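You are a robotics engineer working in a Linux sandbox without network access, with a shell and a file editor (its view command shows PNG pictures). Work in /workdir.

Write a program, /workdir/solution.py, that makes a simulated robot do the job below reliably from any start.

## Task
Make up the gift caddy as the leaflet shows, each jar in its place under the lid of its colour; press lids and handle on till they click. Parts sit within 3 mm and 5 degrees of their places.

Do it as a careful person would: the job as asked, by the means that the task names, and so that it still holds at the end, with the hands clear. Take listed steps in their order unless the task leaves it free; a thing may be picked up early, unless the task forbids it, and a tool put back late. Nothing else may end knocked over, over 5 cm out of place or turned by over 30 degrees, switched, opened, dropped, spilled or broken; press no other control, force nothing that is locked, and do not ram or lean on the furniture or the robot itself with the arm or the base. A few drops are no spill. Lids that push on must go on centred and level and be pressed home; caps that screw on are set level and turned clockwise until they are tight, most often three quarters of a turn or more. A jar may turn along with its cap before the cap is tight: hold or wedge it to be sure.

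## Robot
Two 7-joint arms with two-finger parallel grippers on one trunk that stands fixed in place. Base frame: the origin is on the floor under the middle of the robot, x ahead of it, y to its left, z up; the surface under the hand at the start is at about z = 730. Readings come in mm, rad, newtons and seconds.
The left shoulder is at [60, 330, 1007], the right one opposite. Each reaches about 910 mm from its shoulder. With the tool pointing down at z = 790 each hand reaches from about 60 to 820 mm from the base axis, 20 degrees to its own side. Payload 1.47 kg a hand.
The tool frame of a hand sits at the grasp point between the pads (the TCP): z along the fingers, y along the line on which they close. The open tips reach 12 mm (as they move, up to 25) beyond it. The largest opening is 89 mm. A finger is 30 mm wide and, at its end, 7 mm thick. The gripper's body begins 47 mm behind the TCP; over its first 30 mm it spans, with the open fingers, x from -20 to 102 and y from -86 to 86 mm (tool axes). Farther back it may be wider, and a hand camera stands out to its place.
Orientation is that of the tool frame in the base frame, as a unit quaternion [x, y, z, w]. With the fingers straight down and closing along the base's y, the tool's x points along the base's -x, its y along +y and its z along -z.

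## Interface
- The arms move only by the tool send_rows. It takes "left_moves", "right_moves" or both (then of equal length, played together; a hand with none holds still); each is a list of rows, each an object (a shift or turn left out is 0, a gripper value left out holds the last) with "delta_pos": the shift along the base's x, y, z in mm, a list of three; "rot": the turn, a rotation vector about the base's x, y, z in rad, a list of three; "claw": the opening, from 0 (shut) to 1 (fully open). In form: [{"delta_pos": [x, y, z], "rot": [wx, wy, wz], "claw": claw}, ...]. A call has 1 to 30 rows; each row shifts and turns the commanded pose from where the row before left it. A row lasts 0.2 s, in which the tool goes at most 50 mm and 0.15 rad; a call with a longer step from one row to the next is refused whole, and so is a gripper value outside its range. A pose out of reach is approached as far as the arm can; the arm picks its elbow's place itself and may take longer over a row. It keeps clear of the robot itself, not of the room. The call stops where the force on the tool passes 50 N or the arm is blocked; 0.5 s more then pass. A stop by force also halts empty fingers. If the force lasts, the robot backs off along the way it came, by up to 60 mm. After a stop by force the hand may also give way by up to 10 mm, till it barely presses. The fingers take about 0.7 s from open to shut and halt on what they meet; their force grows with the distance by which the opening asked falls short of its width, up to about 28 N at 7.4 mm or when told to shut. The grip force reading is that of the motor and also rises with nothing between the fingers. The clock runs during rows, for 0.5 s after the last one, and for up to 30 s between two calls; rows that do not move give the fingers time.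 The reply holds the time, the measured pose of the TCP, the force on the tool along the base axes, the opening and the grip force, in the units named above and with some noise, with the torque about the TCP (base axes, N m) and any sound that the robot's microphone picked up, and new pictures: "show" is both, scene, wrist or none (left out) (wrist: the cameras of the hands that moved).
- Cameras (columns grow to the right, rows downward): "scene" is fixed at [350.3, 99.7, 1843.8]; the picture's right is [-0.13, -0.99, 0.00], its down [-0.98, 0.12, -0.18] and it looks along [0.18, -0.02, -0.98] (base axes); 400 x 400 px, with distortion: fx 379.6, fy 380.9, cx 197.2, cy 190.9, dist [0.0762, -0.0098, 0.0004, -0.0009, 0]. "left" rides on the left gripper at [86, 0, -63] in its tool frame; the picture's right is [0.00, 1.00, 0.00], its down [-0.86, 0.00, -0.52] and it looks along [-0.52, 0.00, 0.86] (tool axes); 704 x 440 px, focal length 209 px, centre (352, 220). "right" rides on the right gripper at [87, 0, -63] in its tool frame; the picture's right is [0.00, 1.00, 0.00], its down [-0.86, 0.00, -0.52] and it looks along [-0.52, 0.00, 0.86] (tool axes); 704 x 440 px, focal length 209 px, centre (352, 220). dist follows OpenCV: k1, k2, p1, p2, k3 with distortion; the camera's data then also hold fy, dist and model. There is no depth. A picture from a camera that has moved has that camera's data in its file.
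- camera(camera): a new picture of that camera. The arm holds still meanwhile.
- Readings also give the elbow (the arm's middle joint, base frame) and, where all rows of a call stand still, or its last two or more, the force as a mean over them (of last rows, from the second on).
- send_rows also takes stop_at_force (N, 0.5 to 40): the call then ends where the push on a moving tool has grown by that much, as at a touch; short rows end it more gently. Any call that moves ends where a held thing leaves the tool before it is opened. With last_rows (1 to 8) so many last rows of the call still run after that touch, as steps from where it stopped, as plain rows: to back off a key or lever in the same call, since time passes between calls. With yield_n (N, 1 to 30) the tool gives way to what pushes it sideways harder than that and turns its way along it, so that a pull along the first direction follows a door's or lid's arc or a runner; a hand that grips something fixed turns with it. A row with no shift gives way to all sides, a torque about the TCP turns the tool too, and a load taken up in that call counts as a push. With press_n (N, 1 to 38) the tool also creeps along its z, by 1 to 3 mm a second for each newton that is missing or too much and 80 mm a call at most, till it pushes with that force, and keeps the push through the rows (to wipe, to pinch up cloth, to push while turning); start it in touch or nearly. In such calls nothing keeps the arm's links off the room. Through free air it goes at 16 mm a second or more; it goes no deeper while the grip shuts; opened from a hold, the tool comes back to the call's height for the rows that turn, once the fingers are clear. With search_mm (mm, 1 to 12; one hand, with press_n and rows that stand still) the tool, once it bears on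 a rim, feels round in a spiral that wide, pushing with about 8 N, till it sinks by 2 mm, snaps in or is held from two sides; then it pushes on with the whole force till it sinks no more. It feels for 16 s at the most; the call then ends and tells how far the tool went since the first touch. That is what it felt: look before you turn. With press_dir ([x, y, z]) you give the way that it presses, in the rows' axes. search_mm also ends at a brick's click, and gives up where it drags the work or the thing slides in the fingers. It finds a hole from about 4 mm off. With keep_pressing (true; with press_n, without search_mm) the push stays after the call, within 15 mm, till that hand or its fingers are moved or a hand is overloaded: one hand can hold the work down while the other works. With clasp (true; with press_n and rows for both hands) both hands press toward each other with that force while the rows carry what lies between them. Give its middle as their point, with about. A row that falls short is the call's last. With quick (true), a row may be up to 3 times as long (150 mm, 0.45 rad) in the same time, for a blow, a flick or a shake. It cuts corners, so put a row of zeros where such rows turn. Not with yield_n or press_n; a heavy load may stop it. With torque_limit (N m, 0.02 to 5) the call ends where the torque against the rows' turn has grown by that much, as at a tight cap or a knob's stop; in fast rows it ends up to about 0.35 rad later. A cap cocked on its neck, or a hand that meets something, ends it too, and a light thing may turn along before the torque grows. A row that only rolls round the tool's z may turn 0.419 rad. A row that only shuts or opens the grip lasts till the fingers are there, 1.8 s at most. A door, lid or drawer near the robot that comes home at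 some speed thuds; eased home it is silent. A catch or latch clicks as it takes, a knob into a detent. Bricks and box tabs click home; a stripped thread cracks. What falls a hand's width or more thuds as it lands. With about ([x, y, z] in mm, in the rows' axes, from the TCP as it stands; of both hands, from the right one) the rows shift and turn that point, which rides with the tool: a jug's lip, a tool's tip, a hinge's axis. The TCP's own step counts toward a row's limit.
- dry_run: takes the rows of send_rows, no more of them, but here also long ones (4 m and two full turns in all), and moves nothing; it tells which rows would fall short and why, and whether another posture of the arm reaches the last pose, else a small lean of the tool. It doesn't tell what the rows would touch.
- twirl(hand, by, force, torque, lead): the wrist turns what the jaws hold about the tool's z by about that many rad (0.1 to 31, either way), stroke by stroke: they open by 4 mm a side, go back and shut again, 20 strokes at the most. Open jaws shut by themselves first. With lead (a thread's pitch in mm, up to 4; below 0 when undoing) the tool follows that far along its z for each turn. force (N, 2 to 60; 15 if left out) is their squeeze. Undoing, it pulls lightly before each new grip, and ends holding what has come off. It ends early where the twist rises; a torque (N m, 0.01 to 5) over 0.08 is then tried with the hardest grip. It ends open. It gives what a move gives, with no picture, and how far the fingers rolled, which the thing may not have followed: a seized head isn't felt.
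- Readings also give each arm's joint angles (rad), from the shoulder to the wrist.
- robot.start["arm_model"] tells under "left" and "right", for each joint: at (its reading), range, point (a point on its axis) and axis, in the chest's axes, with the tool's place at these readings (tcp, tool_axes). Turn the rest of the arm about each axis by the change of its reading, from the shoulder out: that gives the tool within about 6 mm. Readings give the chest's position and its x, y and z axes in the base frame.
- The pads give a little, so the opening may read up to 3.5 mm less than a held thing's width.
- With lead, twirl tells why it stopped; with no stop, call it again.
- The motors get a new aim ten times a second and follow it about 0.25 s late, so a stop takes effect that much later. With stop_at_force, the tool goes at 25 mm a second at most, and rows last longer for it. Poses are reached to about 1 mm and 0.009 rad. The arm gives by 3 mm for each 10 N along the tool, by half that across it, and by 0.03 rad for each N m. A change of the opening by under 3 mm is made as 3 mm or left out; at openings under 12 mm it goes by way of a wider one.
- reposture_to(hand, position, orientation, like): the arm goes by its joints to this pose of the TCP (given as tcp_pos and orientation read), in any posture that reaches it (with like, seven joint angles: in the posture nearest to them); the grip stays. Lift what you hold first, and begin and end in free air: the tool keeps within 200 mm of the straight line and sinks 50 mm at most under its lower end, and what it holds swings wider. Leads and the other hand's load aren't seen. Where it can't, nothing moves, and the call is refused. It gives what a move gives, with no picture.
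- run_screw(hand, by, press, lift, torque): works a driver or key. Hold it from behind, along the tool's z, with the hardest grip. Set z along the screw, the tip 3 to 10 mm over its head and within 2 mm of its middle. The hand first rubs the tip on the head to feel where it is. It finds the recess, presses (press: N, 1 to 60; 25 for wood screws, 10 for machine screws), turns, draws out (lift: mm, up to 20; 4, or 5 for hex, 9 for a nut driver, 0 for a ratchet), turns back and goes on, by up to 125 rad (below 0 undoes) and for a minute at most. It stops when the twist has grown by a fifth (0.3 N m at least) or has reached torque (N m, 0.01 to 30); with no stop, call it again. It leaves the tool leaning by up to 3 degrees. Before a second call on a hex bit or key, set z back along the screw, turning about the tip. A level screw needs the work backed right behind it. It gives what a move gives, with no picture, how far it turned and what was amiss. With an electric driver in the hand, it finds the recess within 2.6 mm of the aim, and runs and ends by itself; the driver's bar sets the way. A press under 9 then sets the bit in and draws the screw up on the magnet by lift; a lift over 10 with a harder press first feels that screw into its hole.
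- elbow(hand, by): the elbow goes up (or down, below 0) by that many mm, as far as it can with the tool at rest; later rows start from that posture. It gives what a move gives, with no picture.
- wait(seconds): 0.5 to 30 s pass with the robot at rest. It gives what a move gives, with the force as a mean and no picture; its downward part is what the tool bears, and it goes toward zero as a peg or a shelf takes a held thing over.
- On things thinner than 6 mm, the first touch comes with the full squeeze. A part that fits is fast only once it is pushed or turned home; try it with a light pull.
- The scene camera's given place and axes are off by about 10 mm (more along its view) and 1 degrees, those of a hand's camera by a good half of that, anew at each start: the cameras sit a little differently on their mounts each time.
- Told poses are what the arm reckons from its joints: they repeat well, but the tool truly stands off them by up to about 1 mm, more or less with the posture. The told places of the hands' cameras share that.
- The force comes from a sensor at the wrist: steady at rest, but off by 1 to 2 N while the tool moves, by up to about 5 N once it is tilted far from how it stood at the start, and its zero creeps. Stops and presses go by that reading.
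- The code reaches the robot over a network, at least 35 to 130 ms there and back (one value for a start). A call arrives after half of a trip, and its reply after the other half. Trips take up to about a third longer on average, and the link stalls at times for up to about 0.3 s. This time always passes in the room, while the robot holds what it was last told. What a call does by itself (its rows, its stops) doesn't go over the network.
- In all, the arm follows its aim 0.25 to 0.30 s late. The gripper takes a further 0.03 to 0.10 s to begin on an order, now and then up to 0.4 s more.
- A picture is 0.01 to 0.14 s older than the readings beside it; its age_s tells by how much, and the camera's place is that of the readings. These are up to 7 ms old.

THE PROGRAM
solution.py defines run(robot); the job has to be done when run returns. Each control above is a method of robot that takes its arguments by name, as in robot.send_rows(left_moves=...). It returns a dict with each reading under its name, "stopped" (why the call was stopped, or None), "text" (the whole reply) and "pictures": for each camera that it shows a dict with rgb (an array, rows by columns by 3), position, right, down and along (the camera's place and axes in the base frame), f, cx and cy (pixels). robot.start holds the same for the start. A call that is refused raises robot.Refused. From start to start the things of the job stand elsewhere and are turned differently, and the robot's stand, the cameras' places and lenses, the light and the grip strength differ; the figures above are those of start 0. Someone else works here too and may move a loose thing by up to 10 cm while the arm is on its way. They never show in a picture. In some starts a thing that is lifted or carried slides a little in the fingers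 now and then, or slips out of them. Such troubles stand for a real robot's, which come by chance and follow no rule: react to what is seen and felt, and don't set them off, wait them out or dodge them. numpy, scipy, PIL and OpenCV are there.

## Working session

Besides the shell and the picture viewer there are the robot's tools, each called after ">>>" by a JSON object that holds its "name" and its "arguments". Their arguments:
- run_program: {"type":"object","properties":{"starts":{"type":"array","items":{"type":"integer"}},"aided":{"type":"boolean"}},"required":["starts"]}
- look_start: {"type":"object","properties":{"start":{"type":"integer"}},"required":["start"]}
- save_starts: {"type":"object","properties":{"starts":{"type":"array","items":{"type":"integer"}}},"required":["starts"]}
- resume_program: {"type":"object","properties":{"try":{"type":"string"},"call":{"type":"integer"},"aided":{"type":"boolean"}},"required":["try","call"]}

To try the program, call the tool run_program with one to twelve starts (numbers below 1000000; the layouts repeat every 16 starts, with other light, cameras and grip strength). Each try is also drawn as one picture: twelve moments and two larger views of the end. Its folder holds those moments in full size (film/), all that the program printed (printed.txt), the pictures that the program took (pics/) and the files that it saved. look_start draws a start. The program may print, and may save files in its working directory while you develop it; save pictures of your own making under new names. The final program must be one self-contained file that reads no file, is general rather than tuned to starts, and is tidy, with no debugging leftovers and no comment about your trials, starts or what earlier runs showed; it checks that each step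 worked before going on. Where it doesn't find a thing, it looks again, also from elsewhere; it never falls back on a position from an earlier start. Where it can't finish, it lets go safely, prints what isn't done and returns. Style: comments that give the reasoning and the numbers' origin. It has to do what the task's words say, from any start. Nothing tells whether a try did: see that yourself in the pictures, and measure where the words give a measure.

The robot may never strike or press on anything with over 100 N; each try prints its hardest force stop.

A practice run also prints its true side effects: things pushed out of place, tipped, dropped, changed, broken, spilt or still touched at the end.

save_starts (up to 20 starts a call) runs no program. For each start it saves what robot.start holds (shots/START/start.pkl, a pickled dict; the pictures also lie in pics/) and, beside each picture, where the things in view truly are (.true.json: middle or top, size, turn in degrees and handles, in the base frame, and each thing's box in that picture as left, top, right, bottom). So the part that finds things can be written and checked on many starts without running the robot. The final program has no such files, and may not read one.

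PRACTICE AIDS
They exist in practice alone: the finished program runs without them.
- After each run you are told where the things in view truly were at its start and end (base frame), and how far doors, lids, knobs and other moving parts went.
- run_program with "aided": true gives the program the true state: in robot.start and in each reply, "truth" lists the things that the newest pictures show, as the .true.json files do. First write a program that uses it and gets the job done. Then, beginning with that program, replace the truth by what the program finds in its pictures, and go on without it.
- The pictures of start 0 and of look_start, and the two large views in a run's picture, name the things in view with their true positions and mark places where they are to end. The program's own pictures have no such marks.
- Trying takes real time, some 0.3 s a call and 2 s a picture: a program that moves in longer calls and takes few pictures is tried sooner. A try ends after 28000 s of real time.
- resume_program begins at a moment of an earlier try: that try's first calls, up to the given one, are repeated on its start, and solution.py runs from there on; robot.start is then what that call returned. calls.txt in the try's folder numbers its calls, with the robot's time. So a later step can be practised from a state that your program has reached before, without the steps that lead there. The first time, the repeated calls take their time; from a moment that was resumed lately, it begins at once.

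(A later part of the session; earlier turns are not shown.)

```bash
cd /workdir && sed -n 260,520p src/90_job.py; cat dev_log.py build.py dv.py t_tmp.py t_tmp2.py ev.py
```

```text
    def in_hand(self, arm, views):
        """The load's pose as the views show it, and whether it has slid between the pads. That
        counts only where it fits the pictures clearly better than the grasp as it was made."""
        thing = arm.load
        pads = arm.pose @ pose((0, 0, tip_length(thing.kind.width) - 8))
        kept = self.fitted(thing, views, dict(x=3, z=4, pitch=3), pads)
        slid = max((self.fitted(thing, views, dict(x=7, z=7, pitch=7), pads, raised(thing.pose, -by))
                    for by in np.linspace(0, SLIDE, 3)), key=lambda pair: pair[1])
        has_slid = slid[1] > max(kept[1] + 0.12, 0.6 * SURE)
        dbg("  in hand", len(views), round(kept[1], 2), round(slid[1], 2), "SLID" * has_slid, (slid[0] - thing.pose)[:3, 3], truth=(thing, thing.pose))
        return (slid if has_slid else kept)[0], has_slid

    def sight(self, arm):
        """Looks where the caddy is now and how the load sits in the fingers. Gives the views.

        The hand's own camera sees a flat part edge-on and tells depth to only 3 mm. So the other
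        hand comes to look from the side, but for a jar or lid that shows no sign of a slide."""
        thing, views = arm.load, [self.look(arm)]
        if thing.doubted or not thing.kind.is_round or self.in_hand(arm, views)[1]:
            views += self.watch(self.other(arm), thing)
            T, has_slid = self.in_hand(arm, views)
            thing.put(T if has_slid or thing.doubted or not thing.kind.is_round else thing.pose, arm)
            dbg("  held", truth=(thing, thing.pose))
        if thing is self.handle:
            self.refit(thing, views, dict(x=1, y=1, z=1, roll=0.5, pitch=0.5, yaw=0.5))
        if not self.refit(self.caddy, views, dict(x=8, y=8, yaw=3)):
            self.caddy.lost = True
            raise Trouble("the caddy has been moved")
        thing.doubted = True        # until it is gripped anew: a second try follows a mishap
        return views

    def confirm(self, part, hands, spans):
        """Checks that a part sits in the caddy as it was meant to; in doubt also from another side.
        The pictures tell its height to about 3 mm."""
        meant, views = part.local, [self.look(hand) for hand in hands]
        for aside in (None, -30 * hands[0].sign):
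            part.local = meant
            if aside:
                views += self.visit(hands[0], outlooks(hands[0], part.pose[:3, 3], aside))
            self.refit(self.caddy, views, dict(x=5, y=5, yaw=2))
            seen = self.refit(part, views, spans)
            if seen and (part.local - meant)[2, 3] < 4 and np.linalg.norm(turn_between(meant, part.local)) < 0.05:
                return
        part.lost = not seen
        raise Trouble(f"the {part.name} doesn't sit right")

    def lower(self, arm, goal, guard=4):
        """Moves the load to a pose, gently, and tells how far above it the load has stopped."""
        thing = arm.load
        arm.move(raised(goal, -1.5) @ inverse(thing.local), step=3, guard=guard)
        self.check_hold(arm)
        dbg("  lowered", (thing.pose - goal)[:3, 3], arm.force - arm.idle_force, bool(arm.stopped))
        return (thing.pose - goal)[2, 3]

    def line_up(self, arm, goal, *heights):
        thing = arm.load
        arm.move(*[raised(goal, height) @ inverse(thing.local) for height in heights], step=5, guard=4)
        self.check_hold(arm)

    # ------------------------------------------------------------ the steps

    def seat_of(self, thing):
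        T = self.caddy.pose @ thing.seat
        return pose(T[:3, 3]) if thing.upright_kind.is_round else T

    def turn_caddy(self, home):
        """Takes the caddy and sets it down near its home, facing the robot as nearly as one
        hand can manage. The handle goes in most easily with the caddy at -8 degrees."""
        caddy = self.caddy
        left = abs(wrapped(yaw_of(caddy.pose) + 8))
        yaws = [-8] + [yaw for yaw in (0, -16, 8, -24, 16, 24, -156, 156, -164, 164) if abs(wrapped(yaw + 8)) < left - 5]
        for yaw, shift in itertools.product(yaws, itertools.product((-15, -30, 0), (0, 15, -15, 30))):
            goal = standing(*(home + shift), TABLE, yaw)
            clear = clearance(carry(goal, CADDY.skin), self.solids(caddy) + self.ground[:1]) > 10
            choice = clear and self.choose(caddy, caddy.pose, [goal])
            if choice:
                dbg("caddy goal", shift, yaw)
                self.take(caddy, choice)
                return self.set_down(choice.arm, goal, CADDIES)
        raise Trouble("no hand can turn the caddy")

    def face_caddy(self):
        """Sets the empty caddy anew if its pocket faces away, where no hand could slot the card in,
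        or if the handle, which takes the longest reach, could not be brought to it with a little to
        spare. So far out an arm barely spans half a turn, so it may go by stages."""
        home = self.caddy.pose[:2, 3]
        for _ in range(3):
            nudged = self.caddy.pose @ standing(4, 0, 0, 2)
            if abs(yaw_of(nudged)) < 30 and self.choose(self.handle, self.handle.pose, [nudged @ self.handle.seat]):
                return
            self.persist(self.turn_caddy, home)

    def put_jar(self, arm, jar):
        turn = self.hover(arm, self.seat_of(jar), FLOOR + JAR_HEIGHT + HOVER)
        self.sight(arm)
        seat = self.seat_of(jar) @ turn
        self.line_up(arm, seat, (jar.pose - seat)[2, 3] - 3, 8)
        if arm.stopped or self.lower(arm, seat) > 8:
            raise Trouble(f"the {jar.name} doesn't go into its cell")
        self.let_go(arm, self.caddy)
        jar.put(pose((*jar.pose[:2, 3], TABLE + FLOOR)), self.caddy)
        self.confirm(jar, [arm], dict(x=8, y=8))

    def put_lid(self, arm, lid):
        jar = self.jars[self.lids.index(lid)]
        turn = self.hover(arm, self.seat_of(lid), LIDS_TOP + HOVER, back=60)
        self.refit(jar, self.sight(arm), dict(x=8, y=8))
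        home = pose(jar.pose[:3, 3] + LID_HOME * UP) @ turn
        self.line_up(arm, home, (lid.pose - home)[2, 3] - 2, 16)
        # A lid that has slid over the neck stops 2 mm short of home, one on the neck's rim 10 mm.
        if arm.stopped or self.lower(arm, home) > 6.5:
            raise Trouble(f"the {lid.name} caught on the jar's rim")
        clicked, grip = arm.press(22, 7), arm.pose
        self.let_go(arm, self.caddy)
        lid.put(pose((*lid.pose[:2, 3], home[2, 3])), self.caddy)
        if not clicked:
            self.push_home(arm, lid, LID_HEIGHT)
        self.centre(arm, lid, grip)
        jar.put(raised(lid.pose, -LID_HOME), self.caddy)

    def centre(self, arm, lid, grip):
        """A jar has 7 mm of play in its cell, so it is shifted by its closed lid till it stands in
        the middle. Lid and caddy are measured in one picture, and the hand returns to the very
        pose that it gripped in; that way the camera's own errors drop out."""
        for tries_left in range(3, -1, -1):
            arm.move(raised(grip, RISE))
            views = [self.look(arm)]
            seen = self.refit(self.caddy, views, dict(x=5, y=5, yaw=2)) and self.refit(lid, views, dict(x=7, y=7))
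            miss = (self.seat_of(lid) - lid.pose)[:3, 3] * (1, 1, 0)
            dbg("  miss", miss, seen, truth=(lid, self.seat_of(lid)))
            if not seen or np.linalg.norm(miss) < 1.3 or not tries_left:
                return
            if arm.move(grip, step=5, guard=4):
                arm.grip(0)
                grip = shifted(arm.pose, miss)
                arm.move(raised(arm.pose, 4), raised(grip, 4), grip, step=3, guard=12)
                lid.put(shifted(lid.pose, miss), self.caddy)
                grip = arm.pose
                arm.grip(LIDS.gaps[1])

    def put_flat(self, arm, part):
        """Slots in a divider or the card. Each is only 2 or 3 mm shorter than its slot, so one
        corner goes in first, a little inside; that end is then laid against the slot's end, drawn
        back by the play, and the other end let down. The card also slides down the caddy's wall."""
        is_card = part is self.card
        mouth, play = (POCKET_TOP - POCKET_FLOOR - CARD_FALL, 1.5) if is_card else (RIM - FLOOR, 1.0)
        turn = self.hover(arm, self.seat_of(part), (LIDS_TOP if is_card else RIM) + HOVER)
        self.sight(arm)
        seat, end = self.seat_of(part) @ turn, -np.sign(part.local[0, 0])
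        slope = np.degrees(5.5 / part.kind.half)    # 11 mm between the two corners

        def at(along, height, tipped=1, across=2 * is_card):
            tip = swung(Y, end * slope * tipped, end * part.kind.half * X)
            return seat @ pose((end * along, across, height)) @ tip @ inverse(part.local)

        clear = (part.pose - seat)[2, 3] - 3
        entered = arm.move(at(-2.5, clear, 1, -5 * is_card), at(-2.5, mouth + 6, 1, -5 * is_card), step=5, guard=4)
        entered = entered and arm.move(at(-2.5, mouth + 5), at(-2.5, mouth - 7), step=2, guard=6)
        dbg("  entered", entered, (inverse(seat) @ part.pose)[:3, 3], arm.force - arm.idle_force)
        if entered:
            arm.move(at(play + 1.5, mouth - 7), step=2, guard=6)
            dbg("  flush", (inverse(seat) @ part.pose)[:3, 3], arm.force - arm.idle_force, bool(arm.stopped))
            seat = shifted(seat, seat[:3, 0] * end * 1.5)
            arm.move(at(0, mouth - 7), at(0, mouth - 7, 0), step=2, guard=6)
            dbg("  level", (inverse(seat) @ part.pose)[:3, 3], arm.force - arm.idle_force, bool(arm.stopped))
        if not entered or self.lower(arm, seat, guard=8) > 5:
            raise Trouble(f"the {part.name} doesn't go into its slot")
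        self.let_go(arm, self.caddy)
        part.local = raised(part.seat @ turn, -CARD_FALL * is_card)
        self.confirm(part, [arm, self.other(arm)], dict(x=4, z=6, pitch=3))
        part.local = raised(part.seat @ turn, -CARD_FALL * is_card)

    def put_handle(self, arm, handle):
        turn = self.hover(arm, self.seat_of(handle), SOCKET_TOP + HOVER)
        self.sight(arm)
        seat = self.seat_of(handle) @ turn
        self.line_up(arm, seat, (handle.pose - seat)[2, 3] - 3)
        # The sockets leave each leg 1 mm of play; if one lands on the rim, the hand feels around.
        for x, y, yaw in ((0, 0, 0), (1.4, 0, 0), (-1.4, 0, 0), (0, 1.4, 0), (0, -1.4, 0), (0, 0, 0.6), (0, 0, -0.6)):
            self.line_up(arm, seat @ standing(x, y, 0, yaw), SOCKET_TOP - HANDLE_HOME + 6)
            if self.lower(arm, seat @ standing(x, y, 0, yaw)) < 8:
                break
        else:
            raise Trouble("the handle doesn't go into its sockets")
        clicked = arm.press(22, 5)
        self.let_go(arm, self.caddy)
        handle.put(seat, self.caddy)
        if not clicked:
            self.push_home(arm, handle, BAR + 8)

    def push_home(self, arm, thing, top):
        """Presses on the middle of a thing's top with the shut fingertips, for a catch that takes
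        more than the pads' friction passes on."""
        for lean in (0, 6, 12):
            axes = arm.pose[:3, :3] @ spin(Y, lean)
            corner = (np.clip(-100 * axes[2, 0], -13, 13), 0, tip_length(0))
            touch = pose(carry(thing.pose, top * UP) - axes @ corner, axes)
            if arm.reaches(raised(touch, 15)):
                break
        arm.grip(0)
        arm.move(raised(touch, 15), raised(touch, -4), step=3, guard=4)
        dbg("  tips on", (arm.pose - touch)[:3, 3], arm.force - arm.idle_force)
        clicked = arm.press(38, 8)
        arm.move(raised(touch, RISE - 20))
        arm.grip(thing.kind.gaps[1])
        if not clicked:
            raise Trouble(f"the {thing.name} didn't click")

    def install(self, part):
        put = (self.put_jar if part in self.jars else self.put_lid if part in self.lids
               else self.put_handle if part is self.handle else self.put_flat)
        if part.parent not in self.arms or part.kind is not part.upright_kind:
            self.fetch(part)
        put(part.parent, part)

    def persist(self, step, *how):
        """Tries a step up to six times; before each try it looks for whatever has gone astray."""
        for tries_left in range(5, -1, -1):
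            for thing in [self.caddy] + self.parts:
                if thing.lost:
                    self.find_again(thing)
            try:
                return step(*how)
            except Trouble as trouble:
                dbg("TROUBLE", trouble)
                if not tries_left:
                    raise
                for arm in self.arms:
                    if arm.load:
                        arm.move(raised(arm.pose, 25), step=10)

    def stand_down(self):
        """Puts back what a hand still holds, as well as it can, and takes both hands away."""
        for arm in self.arms:
            with contextlib.suppress(Trouble):
                if arm.load:
                    with contextlib.suppress(Trouble):
                        self.hover(arm, arm.load.origin, 25)
                if arm.load:
                    self.lower(arm, raised(arm.load.pose, TABLE - arm.load.pose[2, 3]))
                    self.let_go(arm, None)
                self.retire(arm)

    def run(self):
        undone = list(self.parts)
        try:
            self.survey()
            self.face_caddy()
            while undone:
                self.persist(self.install, undone[0])
                undone.pop(0)
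        except Trouble as trouble:
            print(f"Stopped: {trouble}. Not in place: {', '.join(part.name for part in undone)}.")
        self.stand_down()


def run(robot):
    Job(robot).run()


# ---- DEV ONLY: log every call
import pickle as _pk, time as _tm
_S = dict(t=0, truth=[], n=0, f=None)
def dbg(*a, truth=None, loud=False):
    s = ' '.join(str(x) for x in a)
    if truth and _S['truth']:
        thing, T = truth; key = thing.name.split()[-1].replace('jar', 'cracker')
        c = [t for t in _S['truth'] if key in t['name'] and (not thing.colour or thing.colour in t['name'])]
        h = dict(caddy=23, divider=20, cracker=35, lid=7, card=34, handle=72)[key]
        mid = carry(T, (-4 * (key == 'caddy'), 0, h))
        if c:
            t = min(c, key=lambda t: np.linalg.norm(mid - t['centre'])); s += f"  ERR {mid - t['centre']}"
    if _S['f'] is None: _S['f'] = open('dbg.txt', 'w')
    print(f"{_S['n']:3d} {_S['t']:5.0f} {s}", file=_S['f'], flush=True)
    if loud or s.startswith(('TROUBLE', 'find')): print(f"{_S['n']} t{_S['t']:.0f} {s[:150]}")
class _Logged:
    def __init__(s, robot):
        s._r = robot; s.Refused = robot.Refused; s.start = robot.start; s._f = open('log.pkl', 'wb'); s._put('start', {}, robot.start)
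    def _put(s, name, kw, r):
        if isinstance(r, dict) and r.get('pictures'):
            r = dict(r, pictures={k: dict(v, rgb=cv2.imencode('.png', v['rgb'])[1]) for k, v in r['pictures'].items()})
        _pk.dump((name, kw, r), s._f); s._f.flush()
    def __getattr__(s, name):
        f = getattr(s._r, name)
        def call(**kw):
            _S['n'] += 1
            try: r = f(**kw)
            except s.Refused as e:
                s._put(name, kw, 'REFUSED ' + str(e)); dbg('   REFUSED', name, str(e)[:200], loud=True); raise
            s._put(name, kw, r); _S['t'] = r.get('t', _S['t'])
            if r.get('pictures') and r.get('truth'): _S['truth'] = r['truth']
            if r.get('stopped') and 'changed by' not in r['stopped']: dbg('   [stop]', r['stopped'][:150], loud=True)
            if r.get('heard'): dbg('   [heard]', r['heard'], loud=r['heard'] != 'snap')
            return r
        return call
RESUME = None
def _state(job):
    own = {id(x): i for i, x in enumerate(job.arms + [job.caddy] + job.parts)}
    return dict(n=_S['n'], mounts=[a.mount for a in job.arms], idle=[a.idle_force for a in job.arms],
                things=[(own.get(id(t.parent)), t.local) for t in [job.caddy] + job.parts],
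                fixtures=[(s.T, s.half, s.is_round) for s in job.fixtures + job.ground[1:]], room=(job.ground[0].corner, job.ground[0].room.clip(0, 60).round().astype(np.uint8)),
                start={k: v for k, v in job.arms[0].robot.start.items() if k in ('arm_model', 'chest position', 'chest axes')})
def _restore(job, st):
    own = job.arms + [job.caddy] + job.parts
    for a, m, f in zip(job.arms, st['mounts'], st['idle']): a.mount, a.idle_force = m, f
    for t, (p, l) in zip(own[2:], st['things']): t.parent, t.local = None if p is None else own[p], l
    S = [Solid(*x) for x in st['fixtures']]; c = Clutter.__new__(Clutter); c.corner, c.room = st['room'][0], np.where(st['room'][1] == 60, 80, st['room'][1]).astype(np.float32)
    job.fixtures, job.ground = S[:-2], [c, S[-1]]; job.add_wall(S[-2])
_look = Table.look
def _tagged(job, arm):
    v = _look(job, arm); v.n, v.side = _S['n'], arm.side; return v
Table.look = _tagged
def _record(job, thing, views, spans, frame, T):
    plain = lambda S: [(s.T, s.half, s.is_round) for s in S]
    with open(_S.get('fits', 'fits.pkl'), 'ab') as f:
        _pk.dump(dict(name=thing.name, T=T, frame=frame, spans=spans, held=thing.parent in job.arms, placed=thing.parent is job.caddy, others=plain(job.solids(thing)),
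                      views=[(v.n, v.side, v.camera, plain(v.blind)) for v in views if hasattr(v, 'n')], truth=_S['truth']), f)
_fitted = Table.fitted
def _recorded(job, thing, views, spans, frame=None, guess=None, kind=None):
    if guess is None: _record(job, thing, views, spans, frame, thing.pose)
    return _fitted(job, thing, views, spans, frame, guess, kind)
Table.fitted = _recorded
_persist = Job.persist
def _saving(job, step, *how):
    if step == job.install:
        part = how[0]
        if RESUME and part.parent is job.caddy: return
        if 'fits' not in _S: _pk.dump(_state(job), open(f'state_{job.parts.index(part):02d}.pkl', 'wb'))
    return _persist(job, step, *how)
Job.persist = _saving
_run = run
def run(robot):
    np.set_printoptions(precision=1, suppress=True, linewidth=170, sign=' ')
    t = _tm.process_time()
    robot = _Logged(robot)
    if RESUME:
        import base64, zlib
        st = _pk.loads(zlib.decompress(base64.b64decode(RESUME))); _S['n'] = st['n']
        robot.start = dict(robot.start, **st['start'])
        robot.start['pictures'] = {h: dict(position=[0, 0, 0], right=X, down=Y, along=UP) for h in ('left', 'right')}
        Job.survey = lambda job: _restore(job, st)
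    job = Job(robot); job.run()
    if _S['truth']:
        r = robot.camera(camera='scene'); _pk.dump(r.get('truth'), open('end_truth.pkl', 'wb'))
    dbg('cpu', round(_tm.process_time() - t), loud=True)
"""build.py [dev] [resume=RUN:PART] [extra.py ...] | final"""
import glob,sys,base64,zlib,pickle,ast
s=''.join(open(f).read() for f in sorted(glob.glob('src/*.py')))
open('lib.py','w').write(s+open('dev_log.py').read())
args=sys.argv[1:]
if 'final' in args:
    lines=s.split('\n'); kill=set()
    for node in ast.walk(ast.parse(s)):
        if isinstance(node,ast.Expr) and isinstance(node.value,ast.Call) and getattr(node.value.func,'id','')=='dbg':
            kill|=set(range(node.lineno-1,node.end_lineno))
    s='\n'.join(l for i,l in enumerate(lines) if i not in kill); assert 'dbg' not in s; compile(s,'s','exec')
    open('solution.py','w').write(s)
elif args:
    s+=open('dev_log.py').read()
    for a in args:
        if a.startswith('resume='):
            run,k=a[7:].split(':'); d=sorted(glob.glob(f'runs/{run}*'))[-1]; b=open(f'{d}/state_{int(k):02d}.pkl','rb').read()
            s+=f"RESUME = {base64.b64encode(zlib.compress(b))!r}\n"; print(d,'call',pickle.loads(b)['n'])
        elif a.endswith('.py'): s+=open(a).read()
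    open('solution.py','w').write(s)
import logs,pickle,glob,numpy as np,lib
from sv import *
np.set_printoptions(precision=1,suppress=True,linewidth=190)
lib.dbg=lambda *a,**k: print('   dbg',*a)
class R:
    Refused=Exception
def job_at(run,part,call=None):
    d=sorted(glob.glob(f'runs/{run}*'))[-1]; L=logs.load(d); st=pickle.load(open(f'{d}/state_{part:02d}.pkl','rb'))
    r=R(); r.start=dict(L[0][2],**st['start']); off=0
    if L[0][2]['t']>1:
        r.start['pictures']={h: dict(position=[0,0,0],right=X,down=Y,along=UP) for h in('left','right')}
        off=min(pickle.load(open(f,'rb'))['n'] for f in glob.glob(d+'/state_*'))
    J=Job(r); lib._restore(J,st); L=[None]*off+L
    for a in J.arms: a.read(L[call or st['n']][2])
    return J,L
def view_at(J,L,i):
    r=L[i][2]
    for a in J.arms: a.read(r)
    a=[a for a in J.arms if a.side in r['pictures']][0]
    return a.view(r['pictures'][a.side],a.pose,J.other(a).hand())
def rows(L,i,side='left'):
    p=np.array(L[i-1][2][side+'_tcp_pos']); print('from',p)
    for row in L[i][1][side+'_moves']:
        p=p+row.get('delta_pos',0); print(p,np.degrees(row.get('rot',0)))
    r=L[i][2]; print('->',r[side+'_tcp_pos'],r[side+'_force'],r[side+'_joint angles'],r[side+'_elbow'],r['stopped'])
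KINDS=dict(jar=JARS,lid=LIDS,card=CARDS,handle=HANDLES,caddy=CADDIES)
def fits(run,key):
    d=sorted(glob.glob(f'runs/{run}*'))[-1]; L=logs.load(d); f=open(d+'/fits.pkl','rb'); out=[]
    off=0 if L[0][2]['t']<1 else min(pickle.load(open(g,'rb'))['n'] for g in glob.glob(d+'/state_*'))
    while True:
        try: r=pickle.load(f)
        except EOFError: break
        if not r['name'].endswith(key): continue
        r['views']=[View(L[n-off][2]['pictures'][side],cam,[Solid(*b) for b in blind]) for n,side,cam,blind in r['views'] if not r.update(n=n)]
        r['others']=[Solid(*b) for b in r['others']]; r['run']=run
        k=key.replace('jar','cracker'); h=dict(caddy=23,divider=20,cracker=35,lid=7,card=34,handle=72)[k]; r['mid']=np.array([-4*(k=='caddy'),0,h])
        c=[t for t in r['truth'] if k in t['name'] and (key not in('jar','lid') or r['name'].split()[0] in t['name'])]
        r['true']=min(c,key=lambda t:np.linalg.norm(carry(r['T'],r['mid'])-t['centre'])) if c else None
        out.append(r)
    return out
def redo(r,shape,spans=None):
    frame=r['T'] if r['frame'] is None else r['frame']; local=inverse(frame)@r['T']
    T,s=fit(shape.moved(local),frame,r['views'],spans or r['spans'],r['others']); T=T@local
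    return T,s,(carry(T,r['mid'])-r['true']['centre'] if r['true'] else np.full(3,np.nan))
def world(s):
    st=pickle.load(open(f'tmp/world{s}.pkl','rb')); r=R(); r.start=dict(st['first'],pictures={h: dict(position=[0,0,0],right=X,down=Y,along=UP) for h in('left','right')})
    J=Job(r); lib._restore(J,st)
    for a in J.arms: a.pose,a.joints,a.opening=a.rest,a.rest_joints,88.8
    return J
from dv import *
import time
J,L=job_at('019_start25',3)
V=[view_at(J,L,i) for i in (115,117,119)]
jar=J.jars[0]; jar.origin=jar.pose; last=np.array([480,260,730.])
plan=Plan(V,last[:2]-250,last[:2]+250)
J.locate(J.lids[3],plan,jar)
t=time.time(); print(J.locate(jar,plan),time.time()-t, carry(jar.pose,35*UP), jar.pose[:3,2],foot_sign(jar.pose,V), foot_sign(jar.pose@jar.kind.flip,V))
ims=[cv2.resize(draw(v,[(jar.kind.shape,jar.pose)],size=300),(300,300)) for v in V]
J,L=job_at('018_start28',2)
V=[view_at(J,L,i) for i in (83,85)]; d=J.dividers[2]; d.origin=d.pose; last=np.array([560,90,730.])
plan=Plan(V,last[:2]-250,last[:2]+250)
t=time.time(); print(J.locate(d,plan),time.time()-t)
for a in J.arms: a.pose,a.joints,a.opening=a.rest,a.rest_joints,88.8
ims+=[cv2.resize(draw(v,[(d.kind.shape,d.pose)],size=450),(450,450))[:300] for v in V]
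cv2.imwrite('v/a.png',np.vstack([np.hstack(ims[:3]),np.hstack(ims[3:])])[:,:,::-1])
class Done(Exception): pass
def tk(thing,choice): print(choice.goal,choice.arm.side); raise Done
J.take=tk; t=time.time()
try: J.set_upright(d)
except Done: print(time.time()-t)
from dv import *
import time
J,L=job_at('019_start25',3)
V=[view_at(J,L,i) for i in (115,117,119)]
jar=J.jars[0]; jar.origin=jar.pose; last=np.array([480,260,730.])
plan=Plan(V,last[:2]-250,last[:2]+250)
J.locate(J.lids[3],plan,jar)
for kind,rest,yaws in tumbles(JARS)[0]:
    for k,fr in enumerate(plan.places_for(kind.shape.moved(rest),TABLE,(),yaws,100)):
      if np.linalg.norm(fr[:2,3]-(396,129))<40:
        T,s=J.fitted(jar,V,dict(x=5,y=5,yaw=6),fr,fr@rest,kind)
        print(k,fr[:2,3],round(yaw_of(fr)),carry(T,35*UP),T[:3,2],round(s,2),J.has_room(kind.shape,fr@rest,jar),J.has_colour(jar,kind,fr@rest,V))
"""ev.py RUN...: deviations (caddy frame) of the end state from end_truth.pkl"""
import glob,sys,pickle,numpy as np,os
CELLS = dict(red=(36, 72), yellow=(36, 0), green=(36, -72), pink=(-36, 72), blue=(-36, 0), orange=(-36, -72))
def devs(T):
    c=[t for t in T if t['name']=='gift caddy']
    if not c: return None
    c=c[0]; items=[]
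    a=np.radians(c['yaw']+90); R=np.array([[np.cos(a),-np.sin(a)],[np.sin(a),np.cos(a)]]); o=np.array(c['centre'][:2])+R@(4,0)
    for t in T:
        n=t['name']; p=(np.array(t['centre'][:2])-o)@R; z=t['centre'][2]
        if 'long' in n: w=(0,0,756)
        elif 'short' in n: w=(0,36*np.sign(p[1]),756)
        elif 'lid' in n: w=(*CELLS[n.split()[0]],803)
        elif 'jar' in n: w=(*CELLS[n.split()[0]],771)
        elif 'card' in n: w=(-78.5,0,768)
        elif 'handle' in n: w=(0,0,z)
        else: continue
        items.append((n[:3]+n.split()[-1][0],np.array(w,float),np.r_[p,z]-w))
    # the told yaw is rounded to a degree: refine it from the parts
    A=[(w,d) for n,w,d in items if np.linalg.norm(d)<6]
    if len(A)>4:
        k=np.clip(sum(w[0]*d[1]-w[1]*d[0] for w,d in A)/sum(w[0]**2+w[1]**2 for w,d in A),-.009,.009)
        items=[(n,w,d-k*np.array([-w[1],w[0],0])) for n,w,d in items]
    return [(n,d) for n,w,d in items]
if __name__=='__main__':
  np.set_printoptions(precision=1,suppress=True)
  for d in sorted(sum((glob.glob(f'runs/{p}*') for p in sys.argv[1:]),[])):
    if not os.path.exists(d+'/end_truth.pkl'): continue
    D=devs(pickle.load(open(d+'/end_truth.pkl','rb')))
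    if D is None: print(d[5:],'no caddy'); continue
    bad=[(n,x) for n,x in D if np.linalg.norm(x)>1.9 or abs(x[2])>1.4]
    print(d[5:],len(D),' '.join(f'{n}{x}' for n,x in bad[:5]),'...'*(len(bad)>5))
```

```bash
cd /workdir && python build.py dev && cat t_plan.py && ls tmp runs | head -120
```

```text
import sys,time
from dv import *
LOG=[]
lib.dbg=lambda *a,**k: LOG.append(' '.join(map(str,a)))
def short(): w_=LOG[-1].split(': ')[1].split(); return f"{w_[0][0]}{w_[2]}/{w_[4]}/{w_[8]}>{w_[10]}"
def plan_all(J,lim=13):
    out=[]; c=J.caddy
    J.take=lambda *a: None; J.set_down=lambda arm,goal,kind: (c.put(goal),out.append(f'caddy->{goal[:2,3].round()} {yaw_of(goal):.0f}'))
    J.face_caddy()
    for p in J.parts:
        LOG.clear(); t=time.time(); c=J.choose(p,p.pose,[J.seat_of(p)]); nm=f"{p.name[:2]}{p.name.split()[-1][0]} "
        if c:
            if float(short()[1:].split('/')[0])>lim or time.time()-t>6: out.append(nm+short()+f" {time.time()-t:.0f}s")
        else:
            r='**NONE**'
            if p.kind.is_round:
              for k,spot in enumerate(J.free_spots(p)):
                if J.choose(p,spot,[J.seat_of(p)]):
                    b=short()
                    if J.choose(p,p.pose,[spot]): r=f"via{k} {spot[:2,3]} {short()} {b}"; break
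            out.append(nm+f"{p.pose[:2,3].round()} {r} {time.time()-t:.0f}s")
        p.put(J.seat_of(p),J.caddy)
    return ' | '.join(out)
if __name__=='__main__':
  for s in map(int,sys.argv[1:]):
    t=time.time(); r=plan_all(world(s)); print(s,f'({time.time()-t:.0f}s)',r,flush=True)
runs:
002_start4
003_start0
004_start0
005_start0
006_start0
007_start0
008_start0
009_start0
010_start0
010_start1
010_start2
011_start10
011_start11
011_start12
011_start13
011_start14
011_start3
011_start4
011_start5
011_start6
011_start7
011_start8
011_start9
012_start0
013_start0
013_start1
013_start3
014_start3
015_start3
016_start0
016_start1
016_start2
016_start4
016_start5
016_start6
016_start7
016_start8
017_start0
017_start10
017_start11
017_start12
017_start13
017_start14
017_start15
017_start2
017_start3
017_start4
017_start6
017_start9
018_start17
018_start18
018_start21
018_start22
018_start23
018_start24
018_start25
018_start26
018_start27
018_start28
018_start30
018_start31
019_start17
019_start19
019_start25
019_start27
019_start28
019_start30

tmp:
a.txt
b.txt
e1.py
e2.py
e3.py
e4.py
log.pkl
p0.txt
p1.txt
world0.pkl
world1.pkl
world10.pkl
world11.pkl
world12.pkl
world13.pkl
world14.pkl
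world15.pkl
world2.pkl
world3.pkl
world4.pkl
world5.pkl
world6.pkl
world7.pkl
world8.pkl
world9.pkl
```

>>> {"name": "run_program", "arguments": {"starts": [17,25,27,28,30,19], "aided": true}}

```text
start 17: the program ran to its end; ended at 260 s after 125 calls; force stops 0; side effects: none; picture: runs/020_start17/film.png
truly, at the start (base frame, mm): gift caddy middle [732.0, 98.0, 753.0], turned -100.0 degrees; long divider middle [590.0, 80.0, 754.0], turned -90.0 degrees; short divider middle [510.0, 80.0, 754.0], turned -90.0 degrees; short divider middle [550.0, 80.0, 754.0], turned -90.0 degrees; red cracker jar middle [879.0, 427.0, 765.0], turned 43.0 degrees; yellow cracker jar middle [732.0, 437.0, 765.0], turned -165.0 degrees; green cracker jar middle [565.0, 259.0, 765.0], turned -34.0 degrees; pink cracker jar middle [427.0, 251.0, 765.0], turned 176.0 degrees; blue cracker jar middle [623.0, 368.0, 765.0], turned 138.0 degrees; orange cracker jar middle [523.0, 385.0, 765.0], turned -31.0 degrees; gift card middle [810.0, 325.0, 768.0], turned -90.0 degrees; red jar lid middle [464.0, -176.0, 737.0], turned -158.0 degrees; yellow jar lid middle [583.0, -216.0, 737.0], turned 41.0 degrees; green jar lid middle [423.0, 170.0, 737.0], turned -13.0 degrees; pink jar lid middle [442.0, 78.0, 737.0], turned -85.0 degrees; blue jar lid middle [622.0, -111.0, 737.0], turned 149.0 degrees
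truly, at the end (base frame, mm): gift caddy middle [731.0, 101.0, 753.0], turned -99.0 degrees; long divider middle [735.0, 100.0, 756.0], turned -99.0 degrees; short divider middle [729.0, 64.0, 756.0], turned -9.0 degrees; short divider middle [741.0, 136.0, 756.0], turned -10.0 degrees; red cracker jar middle [782.0, 164.0, 771.0], turned 44.0 degrees; yellow cracker jar middle [691.0, 377.0, 757.0], turned 146.0 degrees; green cracker jar middle [565.0, 259.0, 765.0], turned -34.0 degrees; pink cracker jar middle [427.0, 251.0, 765.0], turned 176.0 degrees; blue cracker jar middle [623.0, 368.0, 765.0], turned 138.0 degrees; orange cracker jar middle [523.0, 385.0, 765.0], turned -31.0 degrees; gift card middle [810.0, 325.0, 768.0], turned -90.0 degrees; red jar lid middle [464.0, -176.0, 737.0], turned -158.0 degrees; yellow jar lid middle [583.0, -216.0, 737.0], turned 41.0 degrees; green jar lid middle [423.0, 170.0, 737.0], turned -13.0 degrees; pink jar lid middle [442.0, 78.0, 737.0], turned -85.0 degrees; blue jar lid middle [622.0, -111.0, 737.0], turned 149.0 degrees
118 t246    [stop] stopped in row 5 (left hand): the held thing left the tool; the commanded pose is now the measured one
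118 t246 TROUBLE the yellow jar slipped out of the fingers
118 t246 find again yellow jar
123 t254 TROUBLE no hand can set the yellow jar upright
123 t254 TROUBLE no hand can set the yellow jar upright
123 t254 TROUBLE no hand can set the yellow jar upright
123 t254 TROUBLE no hand can set the yellow jar upright
123 t254 TROUBLE no hand can set the yellow jar upright
Stopped: no hand can set the yellow jar upright. Not in place: yellow jar, green jar, pink jar, blue jar, orange jar, red lid, yellow lid, green lid, pink lid, blue lid, orange lid, card, handle.
125 t260 cpu 31

start 25: the program ran to its end; ended at 740 s after 372 calls; force stops 0; side effects: none; picture: runs/020_start25/film.png
truly, at the start (base frame, mm): gift caddy middle [737.0, 179.0, 753.0], turned -97.0 degrees; long divider middle [590.0, 180.0, 754.0], turned -90.0 degrees; short divider middle [510.0, 180.0, 754.0], turned -90.0 degrees; short divider middle [550.0, 180.0, 754.0], turned -90.0 degrees; red cracker jar middle [397.0, 261.0, 765.0], turned 0.0 degrees; yellow cracker jar middle [710.0, 534.0, 765.0], turned 124.0 degrees; green cracker jar middle [859.0, 512.0, 765.0], turned 79.0 degrees; pink cracker jar middle [577.0, 481.0, 765.0], turned 89.0 degrees; blue cracker jar middle [520.0, 363.0, 765.0], turned -21.0 degrees; orange cracker jar middle [689.0, 382.0, 765.0], turned -6.0 degrees; gift card middle [810.0, 425.0, 768.0], turned -90.0 degrees; red jar lid middle [563.0, -35.0, 737.0], turned 126.0 degrees; yellow jar lid middle [827.0, -58.0, 737.0], turned 18.0 degrees; green jar lid middle [537.0, 58.0, 737.0], turned -107.0 degrees; pink jar lid middle [370.0, 106.0, 737.0], turned 13.0 degrees; blue jar lid middle [695.0, -24.0, 737.0], turned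 -94.0 degrees
truly, at the end (base frame, mm): gift caddy middle [736.0, 185.0, 753.0], turned -97.0 degrees; long divider middle [740.0, 185.0, 756.0], turned -97.0 degrees; short divider middle [736.0, 149.0, 756.0], turned -7.0 degrees; short divider middle [745.0, 220.0, 756.0], turned -7.0 degrees; red cracker jar middle [785.0, 252.0, 771.0], turned 29.0 degrees; yellow cracker jar middle [775.0, 179.0, 771.0], turned 94.0 degrees; green cracker jar middle [767.0, 108.0, 771.0], turned 95.0 degrees; pink cracker jar middle [713.0, 260.0, 771.0], turned 77.0 degrees; blue cracker jar middle [705.0, 189.0, 771.0], turned -50.0 degrees; orange cracker jar middle [696.0, 116.0, 771.0], turned -51.0 degrees; gift card middle [663.0, 195.0, 768.0], turned -97.0 degrees; red jar lid middle [785.0, 252.0, 803.0], turned 140.0 degrees; yellow jar lid middle [775.0, 179.0, 803.0], turned 78.0 degrees; green jar lid middle [767.0, 108.0, 803.0], turned -101.0 degrees; pink jar lid middle [713.0, 260.0, 803.0], turned 11.0 degrees; blue jar lid middle [705.0, 189.0, 803.0], turned -96.0 degrees
156 t337    [stop] stopped in row 6 (left hand): the held thing left the tool; the commanded pose is now the measured one
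156 t337 TROUBLE the blue jar slipped out of the fingers
156 t337 find again blue jar
362 t718 TROUBLE the card doesn't sit right
362 t718 find again card
370 t736 TROUBLE no hand can take the card to its place
370 t736 TROUBLE no hand can take the card to its place
370 t736 TROUBLE no hand can take the card to its place
370 t736 TROUBLE no hand can take the card to its place
370 t736 TROUBLE no hand can take the card to its place
Stopped: no hand can take the card to its place. Not in place: card, handle.
372 t740 cpu 65

start 27: the program ran to its end; ended at 734 s after 385 calls; force stops 0; side effects: none; picture: runs/020_start27/film.png
truly, at the start (base frame, mm): gift caddy middle [725.0, 120.0, 753.0], turned -80.0 degrees; long divider middle [590.0, 130.0, 754.0], turned -90.0 degrees; short divider middle [510.0, 130.0, 754.0], turned -90.0 degrees; short divider middle [550.0, 130.0, 754.0], turned -90.0 degrees; red cracker jar middle [553.0, 287.0, 765.0], turned 68.0 degrees; yellow cracker jar middle [423.0, 244.0, 765.0], turned 3.0 degrees; green cracker jar middle [787.0, 517.0, 765.0], turned 150.0 degrees; pink cracker jar middle [604.0, 466.0, 765.0], turned 106.0 degrees; blue cracker jar middle [563.0, 382.0, 765.0], turned -111.0 degrees; orange cracker jar middle [382.0, 350.0, 765.0], turned -29.0 degrees; gift card middle [810.0, 375.0, 768.0], turned -90.0 degrees; red jar lid middle [561.0, -161.0, 737.0], turned -93.0 degrees; yellow jar lid middle [564.0, -70.0, 737.0], turned 153.0 degrees; green jar lid middle [378.0, -108.0, 737.0], turned -171.0 degrees; pink jar lid middle [419.0, 106.0, 737.0], turned 166.0 degrees; blue jar lid middle [843.0, -92.0, 737.0], turned 175.0 degrees
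truly, at the end (base frame, mm): gift caddy middle [707.0, 126.0, 753.0], turned -98.0 degrees; long divider middle [711.0, 125.0, 756.0], turned -98.0 degrees; short divider middle [706.0, 90.0, 756.0], turned -8.0 degrees; short divider middle [716.0, 161.0, 756.0], turned -9.0 degrees; red cracker jar middle [757.0, 192.0, 771.0], turned 68.0 degrees; yellow cracker jar middle [746.0, 120.0, 771.0], turned -28.0 degrees; green cracker jar middle [736.0, 49.0, 771.0], turned 135.0 degrees; pink cracker jar middle [685.0, 202.0, 771.0], turned 76.0 degrees; blue cracker jar middle [676.0, 130.0, 771.0], turned -171.0 degrees; orange cracker jar middle [666.0, 61.0, 771.0], turned -93.0 degrees; gift card middle [633.0, 136.0, 768.0], turned -98.0 degrees; red jar lid middle [757.0, 192.0, 803.0], turned -78.0 degrees; yellow jar lid middle [746.0, 120.0, 803.0], turned 138.0 degrees; green jar lid middle [736.0, 49.0, 803.0], turned -171.0 degrees; pink jar lid middle [685.0, 202.0, 803.0], turned -179.0 degrees; blue jar lid middle [676.0, 130.0, 803.0], turned -155.0 degrees
385 t734 cpu 74

start 28: the program ran to its end; ended at 179 s after 69 calls; force stops 0; side effects: none; picture: runs/020_start28/film.png
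truly, at the start (base frame, mm): gift caddy middle [733.0, 85.0, 753.0], turned -96.0 degrees; long divider middle [590.0, 80.0, 754.0], turned -90.0 degrees; short divider middle [510.0, 80.0, 754.0], turned -90.0 degrees; short divider middle [550.0, 80.0, 754.0], turned -90.0 degrees; red cracker jar middle [712.0, 303.0, 765.0], turned -167.0 degrees; yellow cracker jar middle [450.0, 312.0, 765.0], turned -145.0 degrees; green cracker jar middle [784.0, 411.0, 765.0], turned 126.0 degrees; pink cracker jar middle [530.0, 210.0, 765.0], turned 67.0 degrees; blue cracker jar middle [574.0, 298.0, 765.0], turned -85.0 degrees; orange cracker jar middle [621.0, 405.0, 765.0], turned -119.0 degrees; gift card middle [810.0, 325.0, 768.0], turned -90.0 degrees; red jar lid middle [372.0, 31.0, 737.0], turned 52.0 degrees; yellow jar lid middle [737.0, -133.0, 737.0], turned 112.0 degrees; green jar lid middle [563.0, -89.0, 737.0], turned -108.0 degrees; pink jar lid middle [433.0, -116.0, 737.0], turned -53.0 degrees; blue jar lid middle [645.0, -146.0, 737.0], turned -91.0 degrees
truly, at the end (base frame, mm): gift caddy middle [733.0, 85.0, 753.0], turned -96.0 degrees; long divider middle [737.0, 84.0, 756.0], turned -95.0 degrees; short divider middle [510.0, 80.0, 754.0], turned -90.0 degrees; short divider middle [596.0, 87.0, 748.0], turned -75.0 degrees; red cracker jar middle [712.0, 303.0, 765.0], turned -167.0 degrees; yellow cracker jar middle [450.0, 312.0, 765.0], turned -145.0 degrees; green cracker jar middle [784.0, 411.0, 765.0], turned 126.0 degrees; pink cracker jar middle [530.0, 210.0, 765.0], turned 67.0 degrees; blue cracker jar middle [574.0, 298.0, 765.0], turned -85.0 degrees; orange cracker jar middle [621.0, 405.0, 765.0], turned -119.0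 degrees; gift card middle [810.0, 325.0, 768.0], turned -90.0 degrees; red jar lid middle [372.0, 31.0, 737.0], turned 52.0 degrees; yellow jar lid middle [737.0, -133.0, 737.0], turned 112.0 degrees; green jar lid middle [563.0, -89.0, 737.0], turned -108.0 degrees; pink jar lid middle [433.0, -116.0, 737.0], turned -53.0 degrees; blue jar lid middle [645.0, -146.0, 737.0], turned -91.0 degrees
60 t133    [stop] stopped in row 8 (left hand): the held thing left the tool; the commanded pose is now the measured one
60 t133 TROUBLE the first short divider slipped out of the fingers
60 t133 find again first short divider
67 t147 TROUBLE no hand can take the first short divider to its place
67 t147 TROUBLE no hand can take the first short divider to its place
67 t147 TROUBLE no hand can take the first short divider to its place
67 t147 TROUBLE no hand can take the first short divider to its place
67 t147 TROUBLE no hand can take the first short divider to its place
Stopped: no hand can take the first short divider to its place. Not in place: first short divider, second short divider, red jar, yellow jar, green jar, pink jar, blue jar, orange jar, red lid, yellow lid, green lid, pink lid, blue lid, orange lid, card, handle.
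69 t179 cpu 77

start 30: the program ran to its end; ended at 152 s after 72 calls; force stops 0; side effects: none; picture: runs/020_start30/film.png
truly, at the start (base frame, mm): gift caddy middle [733.0, 122.0, 753.0], turned -105.0 degrees; long divider middle [590.0, 80.0, 754.0], turned -90.0 degrees; short divider middle [510.0, 80.0, 754.0], turned -90.0 degrees; short divider middle [550.0, 80.0, 754.0], turned -90.0 degrees; red cracker jar middle [573.0, 292.0, 765.0], turned 87.0 degrees; yellow cracker jar middle [536.0, 431.0, 765.0], turned -161.0 degrees; green cracker jar middle [754.0, 421.0, 765.0], turned 136.0 degrees; pink cracker jar middle [411.0, 224.0, 765.0], turned 113.0 degrees; blue cracker jar middle [656.0, 367.0, 765.0], turned 68.0 degrees; orange cracker jar middle [445.0, 325.0, 765.0], turned 159.0 degrees; gift card middle [810.0, 325.0, 768.0], turned -90.0 degrees; red jar lid middle [396.0, -126.0, 737.0], turned -172.0 degrees; yellow jar lid middle [721.0, -210.0, 737.0], turned -84.0 degrees; green jar lid middle [426.0, 43.0, 737.0], turned 0.0 degrees; pink jar lid middle [781.0, -111.0, 737.0], turned -133.0 degrees; blue jar lid middle [885.0, -198.0, 737.0], turned -55.0 degrees
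truly, at the end (base frame, mm): gift caddy middle [734.0, 124.0, 753.0], turned -105.0 degrees; long divider middle [737.0, 123.0, 756.0], turned -105.0 degrees; short divider middle [508.0, 80.0, 754.0], turned -90.0 degrees; short divider middle [533.0, 79.0, 748.0], turned -90.0 degrees; red cracker jar middle [573.0, 292.0, 765.0], turned 87.0 degrees; yellow cracker jar middle [536.0, 431.0, 765.0], turned -161.0 degrees; green cracker jar middle [754.0, 421.0, 765.0], turned 136.0 degrees; pink cracker jar middle [411.0, 224.0, 765.0], turned 113.0 degrees; blue cracker jar middle [656.0, 367.0, 765.0], turned 68.0 degrees; orange cracker jar middle [445.0, 325.0, 765.0], turned 159.0 degrees; gift card middle [810.0, 325.0, 768.0], turned -90.0 degrees; red jar lid middle [396.0, -126.0, 737.0], turned -172.0 degrees; yellow jar lid middle [721.0, -210.0, 737.0], turned -84.0 degrees; green jar lid middle [426.0, 43.0, 737.0], turned 0.0 degrees; pink jar lid middle [781.0, -111.0, 737.0], turned -133.0 degrees; blue jar lid middle [885.0, -198.0, 737.0], turned -55.0 degrees
63 t134    [stop] stopped in row 5 (left hand): the held thing left the tool; the commanded pose is now the measured one
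63 t134 TROUBLE the first short divider slipped out of the fingers
63 t134 find again first short divider
70 t148 TROUBLE no hand can take the first short divider to its place
70 t148 TROUBLE no hand can take the first short divider to its place
70 t148 TROUBLE no hand can take the first short divider to its place
70 t148 TROUBLE no hand can take the first short divider to its place
70 t148 TROUBLE no hand can take the first short divider to its place
Stopped: no hand can take the first short divider to its place. Not in place: first short divider, second short divider, red jar, yellow jar, green jar, pink jar, blue jar, orange jar, red lid, yellow lid, green lid, pink lid, blue lid, orange lid, card, handle.
72 t152 cpu 23

start 19: the program ran to its end; ended at 785 s after 396 calls; force stops 0; side effects: none; picture: runs/020_start19/film.png
truly, at the start (base frame, mm): gift caddy middle [713.0, 96.0, 753.0], turned -91.0 degrees; long divider middle [590.0, 80.0, 754.0], turned -90.0 degrees; short divider middle [510.0, 80.0, 754.0], turned -90.0 degrees; short divider middle [550.0, 80.0, 754.0], turned -90.0 degrees; red cracker jar middle [891.0, 326.0, 765.0], turned 104.0 degrees; yellow cracker jar middle [447.0, 117.0, 765.0], turned -30.0 degrees; green cracker jar middle [578.0, 252.0, 765.0], turned -165.0 degrees; pink cracker jar middle [475.0, 241.0, 765.0], turned -175.0 degrees; blue cracker jar middle [713.0, 400.0, 765.0], turned -92.0 degrees; orange cracker jar middle [486.0, 381.0, 765.0], turned -46.0 degrees; gift card middle [810.0, 325.0, 768.0], turned -90.0 degrees; red jar lid middle [353.0, -148.0, 737.0], turned 5.0 degrees; yellow jar lid middle [455.0, -99.0, 737.0], turned -161.0 degrees; green jar lid middle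 [428.0, 24.0, 737.0], turned -127.0 degrees; pink jar lid middle [640.0, -353.0, 737.0], turned -21.0 degrees; blue jar lid middle [614.0, -119.0, 737.0], turned -86.0 degrees
truly, at the end (base frame, mm): gift caddy middle [710.0, 98.0, 753.0], turned -92.0 degrees; long divider middle [715.0, 98.0, 756.0], turned -91.0 degrees; short divider middle [714.0, 62.0, 756.0], turned -1.0 degrees; short divider middle [716.0, 133.0, 756.0], turned -1.0 degrees; red cracker jar middle [752.0, 168.0, 771.0], turned 119.0 degrees; yellow cracker jar middle [752.0, 96.0, 771.0], turned -50.0 degrees; green cracker jar middle [749.0, 24.0, 771.0], turned 167.0 degrees; pink cracker jar middle [680.0, 171.0, 771.0], turned -176.0 degrees; blue cracker jar middle [678.0, 98.0, 771.0], turned -138.0 degrees; orange cracker jar middle [677.0, 26.0, 771.0], turned -92.0 degrees; gift card middle [636.0, 100.0, 768.0], turned -91.0 degrees; red jar lid middle [752.0, 168.0, 803.0], turned 21.0 degrees; yellow jar lid middle [752.0, 96.0, 803.0], turned -161.0 degrees; green jar lid middle [749.0, 24.0, 803.0], turned -125.0 degrees; pink jar lid middle [680.0, 171.0, 803.0], turned 102.0 degrees; blue jar lid middle [678.0, 98.0, 803.0], turned -86.0 degrees
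396 t784 cpu 78
```

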